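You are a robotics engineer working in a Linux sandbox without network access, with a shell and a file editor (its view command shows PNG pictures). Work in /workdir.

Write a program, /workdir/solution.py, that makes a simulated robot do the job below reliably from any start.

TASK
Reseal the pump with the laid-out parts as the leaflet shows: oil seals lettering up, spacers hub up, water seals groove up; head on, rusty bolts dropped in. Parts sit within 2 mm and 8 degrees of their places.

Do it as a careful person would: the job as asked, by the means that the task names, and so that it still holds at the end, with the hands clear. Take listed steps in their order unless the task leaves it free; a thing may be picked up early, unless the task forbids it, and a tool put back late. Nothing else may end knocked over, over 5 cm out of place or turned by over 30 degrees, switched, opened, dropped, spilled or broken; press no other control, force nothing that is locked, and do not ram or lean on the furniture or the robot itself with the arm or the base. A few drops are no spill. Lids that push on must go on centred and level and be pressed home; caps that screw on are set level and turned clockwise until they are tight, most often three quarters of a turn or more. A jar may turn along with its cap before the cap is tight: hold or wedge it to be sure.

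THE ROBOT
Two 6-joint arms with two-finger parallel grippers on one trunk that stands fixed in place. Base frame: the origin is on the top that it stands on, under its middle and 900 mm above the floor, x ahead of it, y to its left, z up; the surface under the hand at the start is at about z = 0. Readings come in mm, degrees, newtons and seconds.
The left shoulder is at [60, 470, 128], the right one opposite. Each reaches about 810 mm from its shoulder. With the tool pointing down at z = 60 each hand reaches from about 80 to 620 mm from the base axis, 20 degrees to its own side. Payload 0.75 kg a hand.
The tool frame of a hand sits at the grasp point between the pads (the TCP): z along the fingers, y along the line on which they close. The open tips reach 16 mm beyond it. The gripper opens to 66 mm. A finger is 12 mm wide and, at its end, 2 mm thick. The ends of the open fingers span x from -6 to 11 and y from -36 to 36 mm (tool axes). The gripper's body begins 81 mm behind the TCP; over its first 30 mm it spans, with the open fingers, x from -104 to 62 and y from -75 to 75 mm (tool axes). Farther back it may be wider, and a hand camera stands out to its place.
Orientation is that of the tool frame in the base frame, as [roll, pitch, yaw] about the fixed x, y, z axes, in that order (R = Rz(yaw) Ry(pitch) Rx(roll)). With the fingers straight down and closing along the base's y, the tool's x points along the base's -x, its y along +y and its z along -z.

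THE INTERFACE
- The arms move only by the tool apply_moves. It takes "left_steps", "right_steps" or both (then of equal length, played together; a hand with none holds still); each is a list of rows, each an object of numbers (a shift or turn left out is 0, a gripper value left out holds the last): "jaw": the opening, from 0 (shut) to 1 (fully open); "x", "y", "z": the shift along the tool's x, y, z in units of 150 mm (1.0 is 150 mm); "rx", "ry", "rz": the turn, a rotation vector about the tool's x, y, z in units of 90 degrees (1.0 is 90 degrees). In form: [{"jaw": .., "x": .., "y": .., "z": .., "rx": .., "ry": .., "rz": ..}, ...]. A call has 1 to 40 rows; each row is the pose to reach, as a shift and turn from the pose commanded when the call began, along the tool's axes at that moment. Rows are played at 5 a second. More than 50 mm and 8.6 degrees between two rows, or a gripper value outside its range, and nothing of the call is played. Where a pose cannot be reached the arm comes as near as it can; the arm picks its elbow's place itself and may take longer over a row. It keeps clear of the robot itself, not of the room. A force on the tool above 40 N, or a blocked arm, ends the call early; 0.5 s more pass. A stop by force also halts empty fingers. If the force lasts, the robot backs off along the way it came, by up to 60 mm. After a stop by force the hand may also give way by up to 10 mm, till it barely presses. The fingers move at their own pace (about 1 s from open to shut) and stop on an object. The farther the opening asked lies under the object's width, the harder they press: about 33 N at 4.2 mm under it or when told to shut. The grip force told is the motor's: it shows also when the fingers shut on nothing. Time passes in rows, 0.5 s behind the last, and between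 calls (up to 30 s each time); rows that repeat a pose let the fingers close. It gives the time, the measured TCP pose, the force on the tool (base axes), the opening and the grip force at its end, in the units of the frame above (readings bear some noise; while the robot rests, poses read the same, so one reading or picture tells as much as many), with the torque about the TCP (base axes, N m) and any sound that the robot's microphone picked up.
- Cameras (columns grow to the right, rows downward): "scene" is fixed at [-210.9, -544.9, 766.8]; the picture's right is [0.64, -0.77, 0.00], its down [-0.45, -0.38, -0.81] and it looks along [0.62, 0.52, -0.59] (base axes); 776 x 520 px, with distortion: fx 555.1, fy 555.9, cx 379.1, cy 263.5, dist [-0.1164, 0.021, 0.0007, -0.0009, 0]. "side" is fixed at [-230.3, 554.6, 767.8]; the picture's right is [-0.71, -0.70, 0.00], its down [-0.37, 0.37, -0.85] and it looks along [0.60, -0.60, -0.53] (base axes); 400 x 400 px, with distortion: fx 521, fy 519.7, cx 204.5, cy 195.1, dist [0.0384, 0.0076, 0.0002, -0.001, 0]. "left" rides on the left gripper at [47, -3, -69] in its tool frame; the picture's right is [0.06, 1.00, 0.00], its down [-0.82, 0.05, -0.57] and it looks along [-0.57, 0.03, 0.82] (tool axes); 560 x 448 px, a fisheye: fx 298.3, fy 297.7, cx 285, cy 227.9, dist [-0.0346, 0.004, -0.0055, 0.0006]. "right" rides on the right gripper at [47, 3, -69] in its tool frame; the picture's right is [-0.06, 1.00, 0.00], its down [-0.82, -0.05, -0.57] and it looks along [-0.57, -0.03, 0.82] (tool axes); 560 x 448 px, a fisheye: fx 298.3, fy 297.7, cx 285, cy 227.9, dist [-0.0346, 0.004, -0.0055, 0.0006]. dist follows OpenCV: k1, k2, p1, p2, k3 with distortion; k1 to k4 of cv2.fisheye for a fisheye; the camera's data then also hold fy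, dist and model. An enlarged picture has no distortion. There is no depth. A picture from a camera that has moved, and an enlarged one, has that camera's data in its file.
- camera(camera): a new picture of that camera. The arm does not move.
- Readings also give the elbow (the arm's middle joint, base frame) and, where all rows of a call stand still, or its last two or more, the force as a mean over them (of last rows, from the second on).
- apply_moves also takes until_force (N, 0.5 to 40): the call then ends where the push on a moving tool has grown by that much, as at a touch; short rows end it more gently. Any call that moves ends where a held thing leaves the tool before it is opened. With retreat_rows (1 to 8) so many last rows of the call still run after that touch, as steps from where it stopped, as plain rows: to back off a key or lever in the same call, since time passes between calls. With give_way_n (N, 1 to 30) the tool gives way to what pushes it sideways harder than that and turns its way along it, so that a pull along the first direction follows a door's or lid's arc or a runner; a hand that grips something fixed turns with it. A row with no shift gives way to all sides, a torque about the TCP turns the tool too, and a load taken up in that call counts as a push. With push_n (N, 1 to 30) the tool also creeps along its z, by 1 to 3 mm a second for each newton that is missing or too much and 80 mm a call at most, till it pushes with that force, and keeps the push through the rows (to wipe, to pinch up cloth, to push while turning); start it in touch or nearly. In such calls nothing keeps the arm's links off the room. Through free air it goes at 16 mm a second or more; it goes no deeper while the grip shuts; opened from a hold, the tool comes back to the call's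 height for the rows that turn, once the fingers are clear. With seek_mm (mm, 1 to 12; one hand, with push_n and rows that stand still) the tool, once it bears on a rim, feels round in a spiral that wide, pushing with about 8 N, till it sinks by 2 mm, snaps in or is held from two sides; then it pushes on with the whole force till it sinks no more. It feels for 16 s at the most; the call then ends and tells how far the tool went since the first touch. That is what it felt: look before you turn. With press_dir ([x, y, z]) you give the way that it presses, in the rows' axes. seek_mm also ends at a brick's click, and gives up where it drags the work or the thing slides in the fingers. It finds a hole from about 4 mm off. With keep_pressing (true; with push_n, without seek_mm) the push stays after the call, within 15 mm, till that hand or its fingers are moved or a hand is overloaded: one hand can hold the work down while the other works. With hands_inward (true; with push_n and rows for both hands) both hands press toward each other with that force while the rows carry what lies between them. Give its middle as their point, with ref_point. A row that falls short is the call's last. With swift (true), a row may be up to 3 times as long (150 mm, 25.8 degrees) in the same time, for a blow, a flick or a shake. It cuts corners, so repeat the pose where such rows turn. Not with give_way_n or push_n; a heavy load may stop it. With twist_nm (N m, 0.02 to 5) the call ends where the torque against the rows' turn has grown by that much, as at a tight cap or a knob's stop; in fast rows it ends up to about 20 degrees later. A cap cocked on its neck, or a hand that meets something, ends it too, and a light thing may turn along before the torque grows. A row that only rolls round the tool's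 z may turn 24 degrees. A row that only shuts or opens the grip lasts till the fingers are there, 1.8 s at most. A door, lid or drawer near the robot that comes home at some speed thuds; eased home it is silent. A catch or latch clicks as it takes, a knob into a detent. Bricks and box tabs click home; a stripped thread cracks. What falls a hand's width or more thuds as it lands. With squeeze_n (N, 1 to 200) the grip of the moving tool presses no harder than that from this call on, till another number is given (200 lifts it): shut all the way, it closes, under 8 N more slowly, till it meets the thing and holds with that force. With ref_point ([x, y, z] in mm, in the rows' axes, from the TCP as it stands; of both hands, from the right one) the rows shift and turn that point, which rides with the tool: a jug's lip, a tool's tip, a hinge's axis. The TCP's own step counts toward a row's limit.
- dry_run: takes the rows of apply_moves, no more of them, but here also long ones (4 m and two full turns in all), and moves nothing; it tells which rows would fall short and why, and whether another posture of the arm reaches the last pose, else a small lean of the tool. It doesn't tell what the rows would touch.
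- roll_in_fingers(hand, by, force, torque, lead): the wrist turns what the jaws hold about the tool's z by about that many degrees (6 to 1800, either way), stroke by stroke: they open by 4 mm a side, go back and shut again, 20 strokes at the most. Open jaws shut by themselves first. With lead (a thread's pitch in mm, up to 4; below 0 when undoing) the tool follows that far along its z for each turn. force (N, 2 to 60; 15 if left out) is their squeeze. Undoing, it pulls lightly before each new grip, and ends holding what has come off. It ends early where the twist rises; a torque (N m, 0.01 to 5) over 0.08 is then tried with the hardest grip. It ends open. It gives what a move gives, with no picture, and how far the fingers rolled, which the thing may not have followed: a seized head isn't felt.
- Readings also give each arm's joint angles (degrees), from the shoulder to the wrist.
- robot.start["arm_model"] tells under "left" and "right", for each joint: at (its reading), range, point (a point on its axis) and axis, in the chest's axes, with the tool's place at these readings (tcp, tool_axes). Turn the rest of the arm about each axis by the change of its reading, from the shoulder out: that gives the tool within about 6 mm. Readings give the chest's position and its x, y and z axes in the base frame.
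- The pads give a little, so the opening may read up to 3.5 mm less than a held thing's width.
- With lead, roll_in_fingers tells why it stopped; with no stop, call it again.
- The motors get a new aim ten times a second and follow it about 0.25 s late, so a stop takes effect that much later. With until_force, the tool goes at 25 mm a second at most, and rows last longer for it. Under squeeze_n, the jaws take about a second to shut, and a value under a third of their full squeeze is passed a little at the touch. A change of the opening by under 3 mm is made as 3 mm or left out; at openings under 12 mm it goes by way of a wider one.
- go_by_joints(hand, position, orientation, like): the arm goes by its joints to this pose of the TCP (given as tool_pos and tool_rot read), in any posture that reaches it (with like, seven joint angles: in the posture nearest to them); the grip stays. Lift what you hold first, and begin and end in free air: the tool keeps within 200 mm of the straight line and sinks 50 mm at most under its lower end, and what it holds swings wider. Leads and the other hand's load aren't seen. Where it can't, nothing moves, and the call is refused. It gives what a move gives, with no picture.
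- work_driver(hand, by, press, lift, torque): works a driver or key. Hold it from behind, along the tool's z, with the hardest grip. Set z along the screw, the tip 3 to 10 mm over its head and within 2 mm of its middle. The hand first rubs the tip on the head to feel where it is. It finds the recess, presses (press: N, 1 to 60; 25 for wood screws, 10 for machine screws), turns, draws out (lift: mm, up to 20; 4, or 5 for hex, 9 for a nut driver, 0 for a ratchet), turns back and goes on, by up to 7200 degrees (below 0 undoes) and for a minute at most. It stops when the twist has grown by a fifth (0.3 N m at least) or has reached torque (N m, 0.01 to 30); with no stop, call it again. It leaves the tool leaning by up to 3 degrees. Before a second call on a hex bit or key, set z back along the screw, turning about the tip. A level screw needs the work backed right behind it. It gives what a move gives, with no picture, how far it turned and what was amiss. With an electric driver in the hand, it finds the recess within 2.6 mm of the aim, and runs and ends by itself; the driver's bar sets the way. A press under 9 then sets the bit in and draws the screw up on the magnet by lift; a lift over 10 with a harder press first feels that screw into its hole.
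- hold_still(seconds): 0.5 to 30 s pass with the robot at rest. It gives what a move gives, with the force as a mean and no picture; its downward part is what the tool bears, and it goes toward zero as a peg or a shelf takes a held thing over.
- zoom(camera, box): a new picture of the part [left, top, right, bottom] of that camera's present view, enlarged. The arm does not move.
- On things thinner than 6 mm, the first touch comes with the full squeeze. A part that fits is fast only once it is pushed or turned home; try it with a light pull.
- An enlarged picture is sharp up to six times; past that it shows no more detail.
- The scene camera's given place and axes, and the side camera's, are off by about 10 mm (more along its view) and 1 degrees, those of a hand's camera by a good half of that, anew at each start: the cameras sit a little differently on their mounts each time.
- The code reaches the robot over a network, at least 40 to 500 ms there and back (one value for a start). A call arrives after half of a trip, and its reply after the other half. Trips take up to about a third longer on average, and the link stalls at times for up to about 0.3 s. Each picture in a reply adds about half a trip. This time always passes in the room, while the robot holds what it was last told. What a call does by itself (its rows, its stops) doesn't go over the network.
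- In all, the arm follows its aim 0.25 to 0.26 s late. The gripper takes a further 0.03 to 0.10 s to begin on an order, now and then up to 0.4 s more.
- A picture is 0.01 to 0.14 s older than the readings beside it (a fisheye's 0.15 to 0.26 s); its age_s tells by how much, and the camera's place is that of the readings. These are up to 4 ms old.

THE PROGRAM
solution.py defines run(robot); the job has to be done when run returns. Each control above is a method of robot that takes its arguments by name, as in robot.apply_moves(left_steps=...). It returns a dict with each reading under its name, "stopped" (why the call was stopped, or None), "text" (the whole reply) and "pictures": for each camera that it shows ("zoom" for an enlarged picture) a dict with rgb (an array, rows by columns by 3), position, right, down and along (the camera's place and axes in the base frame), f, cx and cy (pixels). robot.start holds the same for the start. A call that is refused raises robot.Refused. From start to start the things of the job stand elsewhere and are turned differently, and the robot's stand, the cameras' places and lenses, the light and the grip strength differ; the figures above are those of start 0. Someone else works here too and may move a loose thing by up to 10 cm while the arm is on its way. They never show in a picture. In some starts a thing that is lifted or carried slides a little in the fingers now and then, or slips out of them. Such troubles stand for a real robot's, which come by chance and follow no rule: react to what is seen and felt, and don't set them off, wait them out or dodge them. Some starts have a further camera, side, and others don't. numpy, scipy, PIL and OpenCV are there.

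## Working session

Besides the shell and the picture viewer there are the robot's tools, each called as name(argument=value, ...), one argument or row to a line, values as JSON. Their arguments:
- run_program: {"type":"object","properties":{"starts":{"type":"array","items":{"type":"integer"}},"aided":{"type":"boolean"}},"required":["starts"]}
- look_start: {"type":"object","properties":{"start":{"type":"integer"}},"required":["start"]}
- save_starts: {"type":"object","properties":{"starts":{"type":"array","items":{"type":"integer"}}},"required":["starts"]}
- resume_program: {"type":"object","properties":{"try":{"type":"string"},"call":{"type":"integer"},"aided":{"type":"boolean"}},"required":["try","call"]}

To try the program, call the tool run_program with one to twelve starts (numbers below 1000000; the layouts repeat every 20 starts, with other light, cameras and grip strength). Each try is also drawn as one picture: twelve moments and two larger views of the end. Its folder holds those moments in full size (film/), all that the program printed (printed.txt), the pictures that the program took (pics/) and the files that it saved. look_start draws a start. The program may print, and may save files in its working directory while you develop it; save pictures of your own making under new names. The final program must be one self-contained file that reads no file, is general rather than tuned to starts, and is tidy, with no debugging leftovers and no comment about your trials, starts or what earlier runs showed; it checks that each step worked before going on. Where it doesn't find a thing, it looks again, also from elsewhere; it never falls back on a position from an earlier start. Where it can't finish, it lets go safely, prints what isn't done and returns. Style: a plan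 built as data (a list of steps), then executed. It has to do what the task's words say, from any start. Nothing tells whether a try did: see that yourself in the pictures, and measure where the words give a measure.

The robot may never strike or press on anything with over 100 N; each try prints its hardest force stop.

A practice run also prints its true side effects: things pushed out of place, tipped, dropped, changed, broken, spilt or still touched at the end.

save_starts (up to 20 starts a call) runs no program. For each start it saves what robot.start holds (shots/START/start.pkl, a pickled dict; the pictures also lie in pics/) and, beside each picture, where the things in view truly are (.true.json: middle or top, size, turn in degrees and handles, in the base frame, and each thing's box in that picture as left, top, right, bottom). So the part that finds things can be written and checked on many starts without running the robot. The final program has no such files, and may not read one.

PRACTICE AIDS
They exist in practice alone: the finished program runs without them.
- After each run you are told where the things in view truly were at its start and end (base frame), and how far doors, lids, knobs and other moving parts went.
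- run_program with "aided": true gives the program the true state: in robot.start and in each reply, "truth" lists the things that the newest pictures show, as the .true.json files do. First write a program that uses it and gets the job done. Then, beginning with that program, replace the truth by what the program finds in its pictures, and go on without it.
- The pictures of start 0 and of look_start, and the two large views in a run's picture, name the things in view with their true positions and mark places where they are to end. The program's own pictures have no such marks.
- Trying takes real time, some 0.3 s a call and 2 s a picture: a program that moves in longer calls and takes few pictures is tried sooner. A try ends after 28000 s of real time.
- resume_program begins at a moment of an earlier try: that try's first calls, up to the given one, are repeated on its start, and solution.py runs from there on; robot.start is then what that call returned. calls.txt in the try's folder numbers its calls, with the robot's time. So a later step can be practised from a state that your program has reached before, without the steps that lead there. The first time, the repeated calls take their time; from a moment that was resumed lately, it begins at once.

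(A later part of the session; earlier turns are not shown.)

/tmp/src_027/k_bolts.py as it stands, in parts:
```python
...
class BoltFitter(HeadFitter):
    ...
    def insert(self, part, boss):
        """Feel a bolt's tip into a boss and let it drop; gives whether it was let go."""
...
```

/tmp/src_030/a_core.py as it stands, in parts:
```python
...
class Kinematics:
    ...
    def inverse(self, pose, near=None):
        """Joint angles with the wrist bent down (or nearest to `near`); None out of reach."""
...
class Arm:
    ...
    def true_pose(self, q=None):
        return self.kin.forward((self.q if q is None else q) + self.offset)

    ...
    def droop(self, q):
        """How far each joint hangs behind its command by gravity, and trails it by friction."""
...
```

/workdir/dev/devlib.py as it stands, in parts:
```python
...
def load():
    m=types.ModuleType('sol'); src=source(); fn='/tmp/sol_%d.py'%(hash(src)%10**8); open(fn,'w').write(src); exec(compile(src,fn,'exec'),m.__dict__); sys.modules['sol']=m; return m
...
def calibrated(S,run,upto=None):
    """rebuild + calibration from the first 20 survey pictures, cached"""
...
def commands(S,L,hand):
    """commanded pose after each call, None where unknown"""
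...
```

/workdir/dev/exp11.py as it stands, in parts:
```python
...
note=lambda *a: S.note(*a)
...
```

```bash
cd /workdir; sed -n 150,667p dev/src/a_core.py
```

```text
    def inverse(self, pose, near=None):
        """Joint angles with the wrist bent down (or nearest to `near`); None out of reach."""
        w = pose.p - self.hand * pose.rot[:, 2] - self.shoulder
        bend = (w @ w - self.upper ** 2 - self.fore ** 2) / (2 * self.upper * self.fore)
        if abs(bend) > 1:
            if near is None:
                return None
            bend = np.sign(bend)
        bend = math.acos(bend)
        rise = math.atan2(math.hypot(w[0], w[1]), w[2]) - math.atan2(
            self.fore * math.sin(bend), self.upper + self.fore * math.cos(bend))
        t = [heading(w), math.degrees(rise) - self.crank, math.degrees(bend) + self.crank]
        m = (rot_z(t[0]) @ rot_y(t[1] + t[2])).T @ pose.rot
        t += [heading(m[:, 2]), math.degrees(math.acos(np.clip(m[2, 2], -1, 1))),
              heading((-m[2, 0], m[2, 1]))]
        q = np.array(t) * self.sign
        if near is None:
            return q
        other = q * [1, 1, 1, 1, -1, 1] + [0, 0, 0, 180, 0, 180]
        options = [near + wrap(o - near) for o in (q, other)]
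        return min(options, key=lambda o: np.abs(o - near).sum())

    def jacobian(self, q, in_tool):
        """Shift of a point of the tool (mm) and the tool's turn, per degree of each joint."""
        here = self.forward(q)
        columns = []
        for d in np.eye(6) * 0.01:
            there = self.forward(q + d)
            spin = there.rot @ here.rot.T
            columns.append(np.r_[there(in_tool) - here(in_tool),
                                 np.degrees([spin[2, 1], spin[0, 2], spin[1, 0]])] * 100)
        return np.array(columns).T


# ---------------------------------------------------------------- pictures

class Picture:
    """A hand camera's picture; its pose follows the arm's present calibration."""

    def __init__(self, data, arm):
        self.rgb = np.ascontiguousarray(data["rgb"])
        self.height, self.width = self.rgb.shape[:2]
        self.focal = vec(data["f"], data.get("fy", data["f"]))
        self.centre = vec(data["cx"], data["cy"])
        self.dist = np.array(data["dist"], float) if data.get("model") == "fisheye" else None
        axes = np.array([data["right"], data["down"], data["along"]], float).T
        self.given = Pose(data["position"], nearest_rotation(axes))
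        self.arm, self.jaw, self.tool_read = arm, arm.jaw, arm.read_pose()
        self.locate()

    def locate(self):
        self.q = self.arm.joints_of_camera(self.given, self.tool_read)
        self.tool = self.arm.true_pose(self.q)
        self.camera = self.tool @ self.arm.mount

    def stretch(self, angle):
        k, a = self.dist, angle * angle
        return 1 + a * (k[0] + a * (k[1] + a * (k[2] + a * k[3])))

    def pixels(self, local):
        """Pixels of points given in the camera's frame."""
        if self.dist is None:
            return self.centre + self.focal * local[..., :2] / np.maximum(local[..., 2:], 1e-6)
        r = np.hypot(local[..., 0], local[..., 1]) + 1e-12
        angle = np.minimum(np.arctan2(r, local[..., 2]), 1.25)
        return self.centre + self.focal * local[..., :2] * (angle * self.stretch(angle) / r)[..., None]

    def project(self, points):
        return self.pixels((np.asarray(points, float) - self.camera.p) @ self.camera.rot)

    def rays(self, uv):
        """Directions of pixels in the camera's frame."""
        xy = (np.asarray(uv, float) - self.centre) / self.focal
        if self.dist is None:
            return unit(np.concatenate([xy, np.ones_like(xy[..., :1])], -1))
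        r = np.linalg.norm(xy, axis=-1, keepdims=True) + 1e-12
        angle = r
        for _ in range(8):
            angle = r / self.stretch(np.minimum(angle, 1.25))
        return np.concatenate([xy / r * np.sin(angle), np.cos(angle)], -1)

    def on_level(self, uv, z):
        d = self.rays(uv) @ self.camera.rot.T
        return self.camera.p + d * ((z - self.camera.p[2]) / d[..., 2])[..., None]

    def shows(self, uv, margin=0):
        inside = ((uv[..., 0] >= margin) & (uv[..., 0] <= self.width - 1 - margin)
                  & (uv[..., 1] >= margin) & (uv[..., 1] <= self.height - 1 - margin))
        if self.dist is None:
            return inside
        return inside & (np.linalg.norm((uv - self.centre) / self.focal, axis=-1) < 0.93)

    def sample(self, image, uv):
        """Values of an image of this picture's size at a 2-D array of pixels."""
        uv = uv.astype(np.float32)
        return cv2.remap(image, uv[..., 0], uv[..., 1], cv2.INTER_LINEAR,
                         borderMode=cv2.BORDER_REPLICATE)

    def gray(self):
        return cv2.cvtColor(self.rgb.astype(np.float32), cv2.COLOR_RGB2GRAY)


# ---------------------------------------------------------------- the arm

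OPEN, FULL_SQUEEZE = 66.0, 200
TIP = vec(2.8, 0.5, 16)  # the middle of the fingers' ends, in the tool's frame
WAIST, SHOULDER, ELBOW, FOREARM, WRIST, ROLL = range(6)
STIFFNESS = vec(0.75, 3.6, 3.8, 1.0, 1.5, 0.5)  # N m a degree


class Arm:
    """One arm: its calibration, its commanded pose and its moves, all in true coordinates."""

    def __init__(self, robot, hand):
        start = robot.start
        self.robot, self.hand, self.side = robot, hand, 1 if hand == "left" else -1
        self.kin = Kinematics(start["arm_model"][hand], np.array(start["chest position"]))
        self.reading = start
        self.q = np.array(start[hand + "_joint angles"])[Kinematics.JOINTS]
        self.note(start)
        self.command, self.load = self.read_pose(), 0.0
        self.offset = np.zeros(6)
        camera = start["pictures"][hand]
        axes = nearest_rotation(np.array([camera["right"], camera["down"], camera["along"]]).T)
        self.given_mount = self.read_pose().inv() @ Pose(camera["position"], axes)
        self.given_bias = np.zeros(3)
        self.mount = self.given_mount
        self.lens = Picture(camera, self)

    def read_pose(self):
        rot = Rotation.from_euler("xyz", self.reading[self.hand + "_tool_rot"], degrees=True)
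        return Pose(self.reading[self.hand + "_tool_pos"], rot.as_matrix())

    def note(self, reading):
        self.reading = reading
        self.jaw = reading[self.hand + "_gripper_width"]
        near = np.array(reading[self.hand + "_joint angles"])[Kinematics.JOINTS]
        self.q = self.kin.inverse(self.read_pose(), near)

    def joints_of_camera(self, given, tool_read):
        pose = given.shifted(-self.given_bias) @ self.given_mount.inv()
        return self.kin.inverse(pose, self.kin.inverse(tool_read, self.q))

    def true_pose(self, q=None):
        return self.kin.forward((self.q if q is None else q) + self.offset)

    def joints(self, pose, near=None):
        """Joint readings at which the tool truly has this pose."""
        q = self.kin.inverse(pose, None if near is None else near + self.offset)
        return None if q is None else q - self.offset

    def margin(self, q):
        """Degrees that this posture keeps from the joints' limits and from singular postures."""
        if q is None:
            return -99.0
        limits = min((q - self.kin.range[:, 0]).min(), (self.kin.range[:, 1] - q).min())
        return min(limits, q[2] - self.kin.crank - 10, abs(q[4]) - 12)

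    def strain(self, q):
        """How ill a posture suits fine work; infinite if it cannot be taken."""
        if self.margin(q) < 3 or q[ELBOW] < 42:
            return math.inf
        return (max(0, 62 - q[ELBOW]) + 0.4 * max(0, abs(q[FOREARM]) - 55) + max(0, 30 - q[WRIST])
                + 0.1 * max(0, abs(q[ROLL]) - 90) + 0.3 * max(0, q[WRIST] - 110))

    def look(self):
        data = self.robot.camera(camera=self.hand)["pictures"][self.hand]
        return self.seen(data)

    def zoom(self, points, margin=0.0):
        """An enlarged picture round these points."""
        points = np.atleast_2d(points)
        camera = self.true_pose() @ self.mount
        uv = self.lens.pixels(camera.inv()(points))
        pad = margin * self.lens.focal[0] / norm(points.mean(0) - camera.p)
        half = min(max((uv.max(0) - uv.min(0)).max() / 2 + pad, 42), 200)
        size = vec(self.lens.width, self.lens.height)
        middle = np.clip((uv.max(0) + uv.min(0)) / 2, half, size - half)
        box = [int(round(v)) for v in np.r_[middle - half, middle + half]]
        return self.seen(self.robot.zoom(camera=self.hand, box=box)["pictures"]["zoom"])

    def seen(self, data):
        picture = Picture(data, self)
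        self.q = picture.q
        return picture

    def play(self, poses, jaws, **options):
        """Send commanded poses as rows, in as few calls as the limits allow; gives why it stopped."""
        queue, last = [], self.command
        for pose, jaw in zip(poses, jaws):
            count = math.ceil(max(norm(pose.p - last.p) / 48, norm(turn_of(last.rot.T @ pose.rot)) / 8, 1))
            queue += [(last.toward(pose, (k + 1) / count), jaw) for k in range(count)]
            last = pose
        stopped = None
        while queue and not stopped:
            rows = []
            for pose, jaw in queue[:40]:
                step = self.command.inv() @ pose
                spin = turn_of(step.rot)
                if norm(spin) > 150:
                    break
                row = dict(zip(("x", "y", "z", "rx", "ry", "rz"),
                               map(float, np.r_[step.p / 150, spin / 90])))
                if jaw is not None:
                    row["jaw"] = float(np.clip(jaw / OPEN, 0, 1))
                rows.append(row)
            self.note(self.robot.apply_moves(**{self.hand + "_steps": rows}, **options))
            self.command, queue = queue[len(rows) - 1][0], queue[len(rows):]
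            stopped = self.reading["stopped"] or ("out of reach" in self.reading["text"] and "out of reach")
        if stopped:
            self.take_command()
        return stopped

    def droop(self, q):
        """How far each joint hangs behind its command by gravity, and trails it by friction."""
        elbow, wrist, tool = self.kin.frames(q)
        t = q * self.kin.sign
        fore = rot_z(t[0]) @ rot_y(t[1] + t[2])
        out = (elbow - self.kin.shoulder) @ rot_z(t[0])[:, 0] / self.kin.upper
        lever = np.cross(UP, tool.rot[:, 2])
        roll, pitch = lever @ fore[:, 2], lever @ (fore @ rot_z(t[3]))[:, 1]
        sag = vec(0, -0.56 - 0.84 * out, -0.48, 0.37 * roll, -0.18 * pitch, 0)
        friction = vec(0.14, 0.5 + 0.48 * abs(out), 0.38, 0.13, 0.16, 0.1)
        if self.load:
            extra = self.load * self.kin.jacobian(q, TIP)[2] * 57.3 / 1000 / STIFFNESS
            sag, friction = sag + extra, friction + 0.3 * np.abs(extra)
        return sag, friction

    def take_command(self):
        """Give an absolute command for the present posture, so that the commanded pose is known."""
        pose = self.kin.forward(self.q + self.droop(self.q)[0])
        angles = Rotation.from_matrix(pose.rot).as_euler("xyz", degrees=True)
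        try:
            self.note(self.robot.go_by_joints(hand=self.hand, position=pose.p.tolist(), orientation=angles.tolist(),
                                              like=self.reading[self.hand + "_joint angles"]))
        except self.robot.Refused:
            pose = self.read_pose()
        self.command = pose

    def steps(self, start, goal, pace, straight):
        """Joint angles from start to goal, along a line in space or in the joints."""
        a, b = self.kin.forward(start), self.kin.forward(goal)
        count = max(1, math.ceil(norm(b.p - a.p) / pace))
        while True:
            path = [start]
            for k in range(1, count + 1):
                q = start + (goal - start) * k / count
                path.append(self.kin.inverse(a.toward(b, k / count), q) if straight else q)
            poses = [self.kin.forward(q) for q in path]
            most = max(max(norm(v.p - u.p) / pace, norm(turn_of(u.rot.T @ v.rot)) / 5)
                       for u, v in zip(poses, poses[1:]))
            if most <= 1.001:
                return path[1:]
            count = math.ceil(count * most)

    def follow(self, legs, jaw=None, rest=1, **options):
        """Go through legs of (joint angles, mm a row, straight).

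        A joint that moves is led by its friction; one that stands keeps its command.
        """
        path, commands = [self.q], []
        for goal, pace, straight in legs:
            path += self.steps(path[-1], goal, pace, straight)
        sag, friction = self.droop(self.q)
        lead = np.clip(self.kin.inverse(self.command, self.q) - self.q - sag, -friction - 0.3, friction + 0.3)
        for before, q in zip(path, path[1:]):
            sag, friction = self.droop(q)
            moving = np.clip((q - before) / 0.04, -1, 1)
            lead = friction * moving + (1 - np.abs(moving)) * lead
            commands.append(self.kin.forward(q + sag + lead))
        commands += commands[-1:] * rest
        return self.play(commands, [jaw] * len(commands), **options)

    def move(self, *poses, pace=25.0, **options):
        """Go in straight lines through true poses."""
        legs, q = [], self.q
        for pose in poses:
            q = self.joints(pose, q)
            legs.append((q, pace, True))
        return self.follow(legs, **options)

    def route(self, goal, height, pace=35.0):
        """Legs that rise, swing over at this height of the fingertips, and come down to a true pose."""
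        if self.joints(goal) is None:
            raise Failed("%s is out of the %s arm's reach" % (np.round(goal.p), self.hand))
        legs = []
        for pose, near in ((self.true_pose(), self.q), (goal, None)):
            rise = max(0.0, height - pose(TIP)[2])
            while rise > 5 and self.margin(self.joints(pose.shifted(rise * UP))) < 0:
                rise -= 5
            legs.append((self.joints(pose.shifted(rise * UP), near), pace, near is not None))
        return legs + [(self.joints(goal), pace * 0.6, True)]

    def travel(self, goal, height, **options):
        return self.follow(self.route(goal, height), **options)

    def grip(self, width, squeeze=FULL_SQUEEZE):
        self.play([self.command] * 2, [width] * 2, squeeze_n=squeeze)

    def relax(self):
        """Stay in place, and press on nothing."""
        self.play([self.kin.forward(self.q + self.droop(self.q)[0])] * 2, [None] * 2)

    def lacking(self, point, target):
        """Turns of shoulder, forearm and wrist that bring a point of the tool to a target, and their mm."""
        joints, turns = [SHOULDER, FOREARM, WRIST], np.zeros(6)
        slopes = self.kin.jacobian(self.q + self.offset, point)[:3]
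        for _ in range(2):
            turns[joints] += np.linalg.solve(slopes[:, joints], target - self.true_pose(self.q + turns)(point))
        return turns, turns * np.linalg.norm(slopes, axis=0), slopes

    def above(self, pose, height):
        """Joint angles from which the shoulder alone lowers the tool by this height to a pose."""
        q = self.joints(pose, self.q)
        q[SHOULDER] += height / self.kin.jacobian(q, TIP)[2, SHOULDER]
        return q

    def align(self, point, target, within, tries=6):
        """Aim the wrist so that the shoulder alone will lower a point of the tool onto a target.

        The joints stick and slip, so each try backs off by a degree and lands anew.
        """
        extra = np.zeros(6)
        for _ in range(tries):
            turns, miss, slopes = self.lacking(point, target)
            if math.hypot(miss[FOREARM], miss[WRIST]) < within:
                break
            wanted = np.isin(np.arange(6), (FOREARM, WRIST)) & (np.abs(miss) > 0.6 * within)
            goal = self.q + wanted * turns
            back = wanted * np.where(slopes[2] > -0.3, 0.8, -0.8)
            self.follow([(goal + back, 25, False), (goal + wanted * extra, 2, False)])
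            extra = np.clip(extra + 0.6 * wanted * (goal - self.q), -0.5, 0.5)

    def lower(self, point, z, pace=3.0, urges=0, **options):
        """Bring a point of the tool to a level by the shoulder alone, urging it on where it stays higher."""
        def shoulder_turn():
            miss = z - self.true_pose()(point)[2]
            return np.eye(6)[SHOULDER] * miss / self.kin.jacobian(self.q, point)[2, SHOULDER]

        self.follow([(self.q + shoulder_turn(), pace, False)], **options)
        for _ in range(urges):
            if self.true_pose()(point)[2] > z + 0.6:
                aim = self.kin.forward(self.kin.inverse(self.command, self.q) + 0.8 * shoulder_turn())
                self.play([aim] * 2, [None] * 2)

    def drag(self, point, target, pace=1.5):
        """Draw a point of the tool to a target by shoulder and wrist alone, which keeps it bearing down."""
        return self.follow([(self.q + self.lacking(point, target)[0], pace, False)], rest=2)

    def rise(self, height, pace=8.0, **options):
        return self.move(self.true_pose().shifted(height * UP), pace=pace, **options)


# ---------------------------------------------------------------- self-calibration

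def skew(v):
    return np.cross(np.eye(3), v[..., None, :])


def find_features(picture):
    gray = (255 * (picture.gray() / 255) ** 0.6).astype(np.uint8)
    gray = cv2.resize(gray, None, fx=2, fy=2, interpolation=cv2.INTER_CUBIC)
    sift = cv2.SIFT_create(nfeatures=1500, contrastThreshold=0.012)
    keys, codes = sift.detectAndCompute(gray, cv2.resize(picture.arm.open_view, None, fx=2, fy=2))
    uv = (np.array([k.pt for k in keys]) + 0.25) / 2 - 0.5
    return picture.rays(uv), np.sqrt(codes / codes.sum(1, keepdims=True))


def feature_tracks(pictures):
    """Lists of (picture index, ray) that show one and the same spot of the room."""
    features = [find_features(p) for p in pictures]
    parent = {}

    def root(key):
        while parent.setdefault(key, key) != key:
            key = parent[key]
        return key

    for i, (rays_i, codes_i) in enumerate(features):
        for j, (rays_j, codes_j) in enumerate(features[:i]):
            likeness = codes_i @ codes_j.T
            best = likeness.argmax(1)
            top = np.sqrt(np.maximum(1 - np.partition(likeness, -2, axis=1)[:, -2:], 0))
            a = np.flatnonzero(top[:, 1] < 0.78 * top[:, 0])
            b = best[a]
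            one, two = pictures[i].camera, pictures[j].camera
            plane = unit(np.cross(two.p - one.p, rays_i[a] @ one.rot.T))
            fits = np.abs(np.sum(plane * (rays_j[b] @ two.rot.T), 1)) < 0.22
            a, b = a[fits], b[fits]
            if len(a) < 14:
                continue
            _, inlier = cv2.findEssentialMat(
                rays_i[a, :2] / rays_i[a, 2:], rays_j[b, :2] / rays_j[b, 2:], np.eye(3),
                cv2.RANSAC, 0.999, 0.003)
            if inlier is not None and inlier.sum() >= 14:
                for k in np.flatnonzero(inlier):
                    parent[root((i, a[k]))] = root((j, b[k]))
    groups = {}
    for key in list(parent):
        groups.setdefault(root(key), []).append(key)
    return [[(i, features[i][0][k]) for i, k in group] for group in groups.values()
            if len(group) >= 3 and len({i for i, _ in group}) == len(group)]


def crossing(origins, directions):
    """The point nearest to some rays, and how well they fix it."""
    across = np.eye(3) - directions[:, :, None] * directions[:, None, :]
    total = across.sum(0) + 1e-9 * np.eye(3)
    return np.linalg.solve(total, np.einsum("nij,nj->i", across, origins)), np.linalg.eigvalsh(total)[0]


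def open_view(pictures):
    """The part of a hand camera's pictures that its own dark fingers leave free."""
    bright = np.percentile([p.gray() for p in pictures], 85, axis=0)
    return cv2.erode(np.uint8(bright > 0.4 * np.percentile(bright, 80)), np.ones((11, 11)))


def fit_given_mount(arm, pictures):
    """How the camera's given place relates to the tool's reading."""
    rots = [p.tool_read.rot.T @ p.given.rot for p in pictures]
    rows = [np.c_[p.tool_read.rot, np.eye(3)] for p in pictures] + [0.2 * np.eye(6)[3:]]
    gaps = [p.given.p - p.tool_read.p for p in pictures] + [np.zeros(3)]
    x = np.linalg.lstsq(np.vstack(rows), np.concatenate(gaps), rcond=None)[0]
    arm.given_mount, arm.given_bias = Pose(x[:3], nearest_rotation(np.mean(rots, 0))), x[3:]
    arm.mount = arm.given_mount


def calibrate(arms, pictures):
    """Bundle adjustment of the joints' zero errors and the cameras' mounts; gives the spots."""
    for arm in arms:
        own = [p for p in pictures if p.arm is arm]
        arm.open_view, arm.offset = open_view(own), np.zeros(6)
        fit_given_mount(arm, own)
    for picture in pictures:
        picture.locate()
    tracks, spots = [], []
    for track in feature_tracks(pictures):
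        spot, strength = crossing(np.array([pictures[i].camera.p for i, _ in track]),
                                  np.array([pictures[i].camera.rot @ ray for i, ray in track]))
        if strength > 0.02:
            tracks.append(track)
            spots.append(spot)
    if len(tracks) < 60:
        raise Lost("too few features to calibrate the hand cameras")
    spots = np.array(spots)
    view = np.array([i for track in tracks for i, _ in track])
    spot = np.array([k for k, track in enumerate(tracks) for _ in track])
    ray = np.array([r for track in tracks for _, r in track])
    spread = np.r_[np.tile([2, 2, 2, 6, 2, 2, 6, 6, 8, 0.5, 0.5, 0.5], len(arms)),
                   np.tile([0.2, 0.2, 0.2, 0.03, 0.03, 0.03], len(pictures))]
    x = np.zeros(len(spread))
    first = 12 * len(arms)
    for scale in (30, 20, 10, 10, 5, 5, 3, 2, 1.5, 1, 1, 0.7, 0.7, 0.5, 0.5, 0.5, 0.5, 0.5):
        places, rots = [], []
        slopes = np.zeros((len(pictures), 6, len(x)))
        for i, picture in enumerate(pictures):
            k, arm, own = 12 * arms.index(picture.arm), picture.arm, slice(first + 6 * i, first + 6 * i + 6)
            places.append(picture.camera.p + x[own][:3])
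            rots.append(turn(x[own][3:]) @ picture.camera.rot)
            slopes[i, :, k:k + 6] = arm.kin.jacobian(picture.q + arm.offset, arm.mount.p)
            slopes[i, :3, k + 6:k + 9] = slopes[i, 3:, k + 9:k + 12] = picture.tool.rot
            slopes[i, :, own] = np.eye(6)
        to_spot = spots[spot] - np.array(places)[view]
        d, seen = unit(to_spot), np.einsum("nij,nj->ni", np.array(rots)[view], ray)
        error = 300 * (d - seen)
        miss = np.linalg.norm(error, axis=1)
        weight = 3 / np.sqrt(1 + (miss / scale) ** 2)[:, None, None]
        by_spot = (300 * weight * (np.eye(3) - d[:, :, None] * d[:, None, :])
                   / np.linalg.norm(to_spot, axis=1)[:, None, None])
        by_x = np.concatenate([-by_spot, np.radians(300) * weight * skew(seen)], 2) @ slopes[view]
        error = error[:, :, None] * weight
        own = np.tile(1e-5 * np.eye(3), (len(spots), 1, 1))
        mixed, pull = np.zeros((len(spots), 3, len(x))), np.zeros((len(spots), 3, 1))
        for total, term in ((own, by_spot), (mixed, by_x), (pull, error)):
            np.add.at(total, spot, by_spot.transpose(0, 2, 1) @ term)
        inverse = np.linalg.inv(own)
        flat, shared = by_x.reshape(-1, len(x)), mixed.reshape(-1, len(x))
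        step = np.linalg.solve(
            flat.T @ flat - shared.T @ (inverse @ mixed).reshape(-1, len(x)) + np.diag(spread ** -2),
            shared.T @ (inverse @ pull).ravel() - flat.T @ error.ravel() - x / spread ** 2)
        spots -= (inverse @ (pull + mixed @ step[:, None]))[:, :, 0]
        x += step
        for k, arm in enumerate(arms):
            part = x[12 * k:12 * k + 12]
            arm.offset = part[:6].copy()
            arm.mount = Pose(arm.given_mount.p + part[6:9], turn(part[9:]) @ arm.given_mount.rot)
        for picture in pictures:
            picture.locate()
    if np.median(miss) > 0.8:
        raise Lost("the hand cameras' pictures do not agree")
    good = np.bincount(spot, miss > 1, len(spots)) == 0
    return spots[good]


SURVEY = [  # x, y toward the hand's own side, z, yaw toward that side, lean, sideways lean
    (390, 240, 210, 0, 25, 0),
    (330, 130, 130, 50, 0, 0),
    (260, 120, 200, 20, 20, -15),
    (260, 20, 160, -60, 5, 0),
    (370, 60, 150, -110, -5, -10),
    (420, 20, 140, -45, -15, 0),
    (490, 120, 150, -20, -5, -10),
    (470, 200, 200, -80, 10, -15),
    (400, 200, 240, -130, 15, 10),
    (400, 160, 260, -30, -5, 20),
]


def survey_poses(arm, round_number):
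    dx, dy, dz, dyaw = ((0, 0, 0, 0), (-30, 40, 10, 15), (-15, 70, 25, -20))[round_number % 3]
    for x, y, z, yaw, lean, sideways in SURVEY:
        yield Pose((x + dx, arm.side * (y + dy), z + dz),
                   attitude(arm.side * (yaw + dyaw), lean) @ turn((arm.side * sideways, 0, 0)))


def park(arm):
    arm.travel(Pose((270, arm.side * 420, 240), attitude(-arm.side * 15)), 200)
```

```bash
cd /workdir; cat dev/devlib.py | head -120; cat dev/calls.py
```

```text
import sys, pickle, time, os, glob, types, builtins, json
import numpy as np
np.set_printoptions(suppress=True,linewidth=200,precision=2)
def source(): return '\n\n'.join(open(f).read().rstrip()+'\n' for f in sorted(glob.glob('/workdir/dev/src/*.py')))
def load():
    m=types.ModuleType('sol'); src=source(); fn='/tmp/sol_%d.py'%(hash(src)%10**8); open(fn,'w').write(src); exec(compile(src,fn,'exec'),m.__dict__); sys.modules['sol']=m; return m
class TimeUp(BaseException): pass
class Proxy:
    """logs every call to log.pkl (a stream)"""
    def __init__(s,robot):
        s._r=robot; s.start=robot.start; s.Refused=robot.Refused; s._f=open('log.pkl','wb'); s.n=0; s._dump(('start',{},robot.start)); s.out=open('out.txt','w')
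    def _dump(s,e):
        import cv2
        n,k,r=e; r=dict(r)
        if r.get('pictures'): r['pictures']={c:dict(p,rgb=cv2.imencode('.png',p['rgb'],[cv2.IMWRITE_PNG_COMPRESSION,1])[1]) for c,p in r['pictures'].items()}
        pickle.dump((n,k,r),s._f); s._f.flush()
    def say(s,*a): builtins.print('[%d]'%s.n,*a,file=s.out,flush=True)
    def __getattr__(s,name):
        def f(**k):
            if time.time()>s.__dict__.get('deadline',1e99): raise TimeUp()
            t=time.time(); r=getattr(s._r,name)(**k); s.n+=1; s._dump((name,k,dict(r,real=time.time()-t)))
            if r.get('stopped'): s.say('STOPPED',r['stopped'])
            return r
        return f
def readlog(run):
    import cv2
    f=open(f'/workdir/runs/{run}/log.pkl','rb'); L=[]
    while True:
        try: L.append(pickle.load(f))
        except Exception: break
    return L
def dec(r):
    import cv2
    r=dict(r)
    if r.get('pictures'): r['pictures']={c:dict(p,rgb=cv2.imdecode(p['rgb'],1)) for c,p in r['pictures'].items()}
    return r
class Fake:
    def __init__(s,L): s.start=dec(L[0][2]); s.Refused=Exception
def rebuild(S,run,upto=None):
    """arms and pictures of a logged run (pictures carry .n, the call number)"""
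    L=readlog(run); rb=Fake(L); arms={h:S.Arm(rb,h) for h in S.HANDS}; P=[]
    for n,(name,k,r) in enumerate(L[:upto]):
        if n==0: continue
        if 'left_tool_pos' in r:
            for a in arms.values(): a.note(r)
        if name in('camera','zoom') and k['camera'] in arms:
            p=S.Picture(list(dec(r)['pictures'].values())[0],arms[k['camera']]); p.n=n; P.append(p)
    return L,arms,P
def truth(i):
    T={}
    for c in ['scene','left','right','side']:
        for th in json.load(open(f'/workdir/shots/{i%20}/pics/000_{c}.true.json'))['things']: T[(th['name'],tuple(th['centre']))]=th
    return list(T.values())
def calibrated(S,run,upto=None):
    """rebuild + calibration from the first 20 survey pictures, cached"""
    L,arms,P=rebuild(S,run,upto); f=f'/workdir/runs/{run}/cal.pkl'
    if not os.path.exists(f):
        sv=[]
        for h in S.HANDS: sv+=[p for p in P if p.arm is arms[h] and p.dist is not None][:len(S.SURVEY)]
        X=S.calibrate(list(arms.values()),sv); savecal(arms.values(),f,X)
    loadcal(S,arms.values(),f)
    for p in P: p.locate()
    for a in arms.values():
        own=[p for p in P if p.arm is a and p.dist is not None][:len(S.SURVEY)]
        if len(own)==len(S.SURVEY): a.open_view=S.open_view(own)
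    return L,arms,P
def savecal(arms,f,X=None):
    pickle.dump(dict({a.hand:(a.offset,a.mount.p,a.mount.rot,a.given_mount.p,a.given_mount.rot,a.given_bias) for a in arms},X=X),open(f,'wb'))
def loadcal(S,arms,f):
    C=pickle.load(open(f,'rb'))
    for a in arms:
        c=C[a.hand]; a.offset=c[0]; a.mount=S.Pose(c[1],c[2]); a.given_mount=S.Pose(c[3],c[4]); a.given_bias=c[5]
    return C.get('X')
def show(ims,out='/tmp/m.png',cols=2,scale=1.0):
    sys.path.insert(0,'/workdir'); from mont import mont
    mont([np.ascontiguousarray(np.clip(i[...,::-1] if i.ndim==3 else i,0,255).astype(np.uint8)) for i in ims],out,cols,scale)
def gam(im,g=0.55): return (255*(np.clip(im,0,255)/255.)**g).astype(np.uint8)
def draw(p,outs,g=0.55,im=None,col=(0,255,0),sc=1):
    import cv2
    if im is None:
        im=gam(p.rgb,g).copy()
        if sc!=1: im=cv2.resize(im,None,fx=sc,fy=sc,interpolation=cv2.INTER_CUBIC)
    for o in (outs if isinstance(outs,list) else [outs]):
        for u,v in zip(p.project(o.points),o.visible):
            if v and np.abs(u).max()<3000: cv2.circle(im,tuple(np.int32(((u+0.5)*sc-0.5)*8).tolist()),8,col,-1,cv2.LINE_AA,3)
    return im
def commands(S,L,hand):
    """commanded pose after each call, None where unknown"""
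    from scipy.spatial.transform import Rotation
    out=[]; c=None
    for name,k,r in L:
        if name=='go_by_joints' and k['hand']==hand: c=S.Pose(k['position'],Rotation.from_euler('xyz',k['orientation'],degrees=True).as_matrix())
        if name=='apply_moves' and hand+'_steps' in k and c is not None:
            w=k[hand+'_steps'][-1]; c=c@S.Pose(150*np.array([w[a] for a in 'xyz']),S.turn(90*np.array([w['r'+a] for a in 'xyz'])))
            if r['stopped'] or 'out of reach' in r['text']: c=None
        out.append(c)
    return out
def fmt(a):
    if isinstance(a,(float,np.floating)): return '%.2f'%a
    if isinstance(a,(list,tuple)): return '['+' '.join(map(fmt,a))+']'
    return str(a)
def begin(S,robot):
    r=Proxy(robot); S.note=lambda *a: r.say(*map(fmt,a)); return r
def checkpoint(w,r,tag):
    for a in w.arms: a.robot=None
    pickle.dump(w,open('ck_%s.pkl'%tag,'wb'))
    for a in w.arms: a.robot=r
    r.say('CHECKPOINT',tag)
def restore(S,r,run,tag):
    w=pickle.load(open(f'/workdir/runs/{run}/ck_{tag}.pkl','rb'))
    for a in w.arms: a.robot=r
    savecal(w.arms,'cal.pkl')
    return w
def which():
    import re
    return int(re.search(r'start(\d+)',os.getcwd())[1])
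import sys; sys.path.insert(0,'/workdir/dev')
from devlib import *
run,a,b=sys.argv[1],int(sys.argv[2]),int(sys.argv[3]); L=readlog(run)
for n in range(a,b+1):
    name,k,r=L[n]; h='right' if 'right_steps' in k or k.get('hand')=='right' or k.get('camera')=='right' else 'left'
    rows=k.get(h+'_steps',[])
    if h+'_tool_pos' in r: print(n,name[:5],h[0],len(rows),'jaw>',rows and rows[-1].get('jaw') is not None and round(rows[-1]['jaw']*66,1),'w',r[h+'_gripper_width'],'gf',r[h+'_gripper_force'],r[h+'_tool_pos'],r[h+'_ft_force'],(r.get('stopped') or '')[:60], [l for l in r['text'].split('\n') if 'sound' in l.lower() or 'heard' in l.lower()])
    else: print(n,name)
```

```bash
cd /workdir; cat > /tmp/j.py <<'E'
import sys; sys.path.insert(0,'/workdir/dev')
from devlib import *
S=load(); run=sys.argv[1]
L,arms,P=calibrated(S,run); a=arms['left']; C=commands(S,L,'left')
for rng in sys.argv[2:]:
  i,j=map(int,rng.split('-'))
  for n in range(i,j+1):
    name,k,r=L[n]
    if 'left_tool_pos' not in r: continue
    a.note(r); T=a.true_pose(); qc=a.kin.inverse(C[n],a.q) if C[n] is not None else a.q*np.nan
    print(n,name[:5],len(k.get('left_steps',[])),'q',a.q,'cmd-q-sag',qc-a.q-a.droop(a.q)[0],'tip',T(S.TIP),r['left_ft_force'])
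  print()
E
python /tmp/j.py 030_start46 186-192 145-151 417-422 425-430 485-490
```

```text
186 apply 13 q [ 44.05  22.36  77.99  -9.18  88.36 -47.74] cmd-q-sag [ 0.09  1.05  0.47 -0.23 -0.13  0.44] tip [393.52 186.83 118.63] [2.2, -0.8, 4.9]
188 apply 6 q [ 48.52  31.79  69.48 -20.58 102.63 -43.98] cmd-q-sag [ 0.19  0.83  0.2  -0.18 -0.14  0.  ] tip [391.02 199.04 107.68] [-1.2, 1.4, 3.2]
189 apply 4 q [ 48.52  32.1   69.37 -20.85 102.3  -43.97] cmd-q-sag [ 0.19  0.53  0.31  0.23 -0.23 -0.01] tip [392.8  198.55 105.68] [-0.9, 1.3, 2.5]
190 apply 23 q [ 38.52  16.31  91.69  -0.91  73.37 -54.3 ] cmd-q-sag [ 0.12  0.62  0.37  0.15 -0.11  0.13] tip [392.18 202.63  92.07] [2.0, -1.0, 4.6]
192 apply 3 q [ 38.58  16.43  91.68  -0.97  73.17 -54.03] cmd-q-sag [ 0.07  0.76  0.64  0.21 -0.35 -0.16] tip [392.59 202.03  91.18] [1.4, -0.7, 10.8]

145 apply 21 q [ 42.1   20.36  82.01 -11.68  88.56 -49.26] cmd-q-sag [ 0.22  0.81  1.04 -0.1  -0.68  0.67] tip [395.38 217.98 116.76] [2.4, -2.1, 4.9]
147 apply 6 q [ 46.42  28.24  76.22 -22.39 100.16 -45.17] cmd-q-sag [ 0.23  0.68  0.48  0.04 -0.33  0.27] tip [392.7  229.95 107.17] [-4.5, 5.2, 0.9]
148 apply 4 q [ 46.42  28.45  76.24 -22.34  99.97 -45.16] cmd-q-sag [ 0.22  0.47  0.45 -0.01 -0.25  0.26] tip [392.88 229.55 105.27] [-0.2, 0.7, 2.8]
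149 apply 24 q [ 35.93  13.99  95.4   -2.12  73.02 -56.28] cmd-q-sag [ 0.11  0.61  0.62  0.09 -0.45 -0.09] tip [392.64 231.62  90.75] [1.9, -1.3, 6.2]
151 apply 5 q [ 35.88  14.47  96.23  -2.05  71.64 -56.32] cmd-q-sag [ 0.17  0.76  0.53 -0.03 -0.28  0.05] tip [392.89 231.61  83.14] [1.3, -0.8, 5.4]

417 apply 16 q [ 37.21  16.24  88.04  -1.4   78.7  -55.64] cmd-q-sag [ 0.14 -1.11  1.65 -0.06 -0.19  0.55] tip [398.5  212.35 111.06] [4.9, -4.2, 3.5]
419 apply 6 q [ 43.    23.22  81.15 -15.09  91.06 -48.37] cmd-q-sag [ 0.28 -0.14  0.81 -0.05  0.3   0.86] tip [396.14 225.55 104.47] [-2.3, 1.6, 1.6]
420 apply 4 q [ 43.01  23.42  81.09 -15.03  91.61 -48.68] cmd-q-sag [ 0.27 -0.34  0.74  0.42  0.05  0.71] tip [394.61 226.59 103.78] [-4.5, 4.4, 2.4]
421 apply 5 q [ 43.01  23.56  81.05 -14.86  91.89 -48.92] cmd-q-sag [ 0.27 -0.47  0.72  0.4  -0.01  0.64] tip [393.51 226.73 103.08] [-7.7, 7.2, -0.7]
422 apply 22 q [ 30.7   10.22  99.24   9.7   66.45 -66.88] cmd-q-sag [ 0.06  0.54  2.11 -0.4  -0.55  0.69] tip [398.54 224.77 102.23] [0.3, 0.3, 23.7]

425 apply 5 q [ 36.49  13.91  91.03   0.21  74.81 -57.56] cmd-q-sag [ 0.37 -0.74  1.58 -0.08 -0.12  1.01] tip [398.4  211.84 113.16] [0.4, 0.0, 4.1]
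427 apply 7 q [ 42.82  22.37  82.08 -14.95  89.34 -48.73] cmd-q-sag [ 0.39 -0.56  1.51 -0.01  0.03  1.04] tip [398.05 224.77 105.07] [-1.3, 0.7, 3.1]
428 apply 4 q [ 42.86  22.45  81.99 -14.4   90.47 -49.25] cmd-q-sag [ 0.35 -0.64  0.77  0.18  0.06  0.92] tip [393.75 225.71 105.35] [-7.4, 6.8, -1.9]
429 apply 4 q [ 42.84  22.51  81.86 -14.32  90.97 -49.84] cmd-q-sag [ 0.37 -0.7   0.81  0.11 -0.18  0.99] tip [392.78 226.48 105.85] [-9.4, 8.1, -1.7]
430 apply 23 q [ 30.28   9.37 100.55  10.64  64.59 -67.94] cmd-q-sag [ 0.17  0.4   2.35 -0.47 -0.64  0.77] tip [399.46 224.82 102.63] [1.4, -0.3, 24.0]

485 apply 10 q [ 40.53  19.89  82.82  -9.37  86.22 -51.18] cmd-q-sag [ 0.5  -0.45  1.54 -0.08  0.06  1.08] tip [400.1  217.67 113.71] [2.4, -1.2, 5.0]
487 apply 6 q [ 46.25  28.39  75.94 -22.44  99.11 -45.81] cmd-q-sag [ 0.28 -0.31  1.25  0.16  0.29  0.7 ] tip [397.03 227.68 105.71] [1.9, -0.8, 3.1]
488 apply 4 q [ 46.24  28.41  75.91 -22.41 100.31 -46.13] cmd-q-sag [ 0.28 -0.33  0.71  0.39 -0.13  0.72] tip [394.04 230.45 107.37] [-9.4, 9.8, -1.3]
489 apply 4 q [ 46.26  28.45  75.85 -22.04 100.32 -46.5 ] cmd-q-sag [ 0.27 -0.37  0.75  0.19 -0.13  0.77] tip [393.18 229.38 106.85] [-9.3, 9.2, -2.4]
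490 apply 24 q [ 35.57  13.02  94.69  -1.59  72.88 -58.05] cmd-q-sag [ 0.02  0.68  2.04 -0.14 -0.82  1.13] tip [397.05 229.3  101.21] [-7.3, 2.7, 23.4]
```

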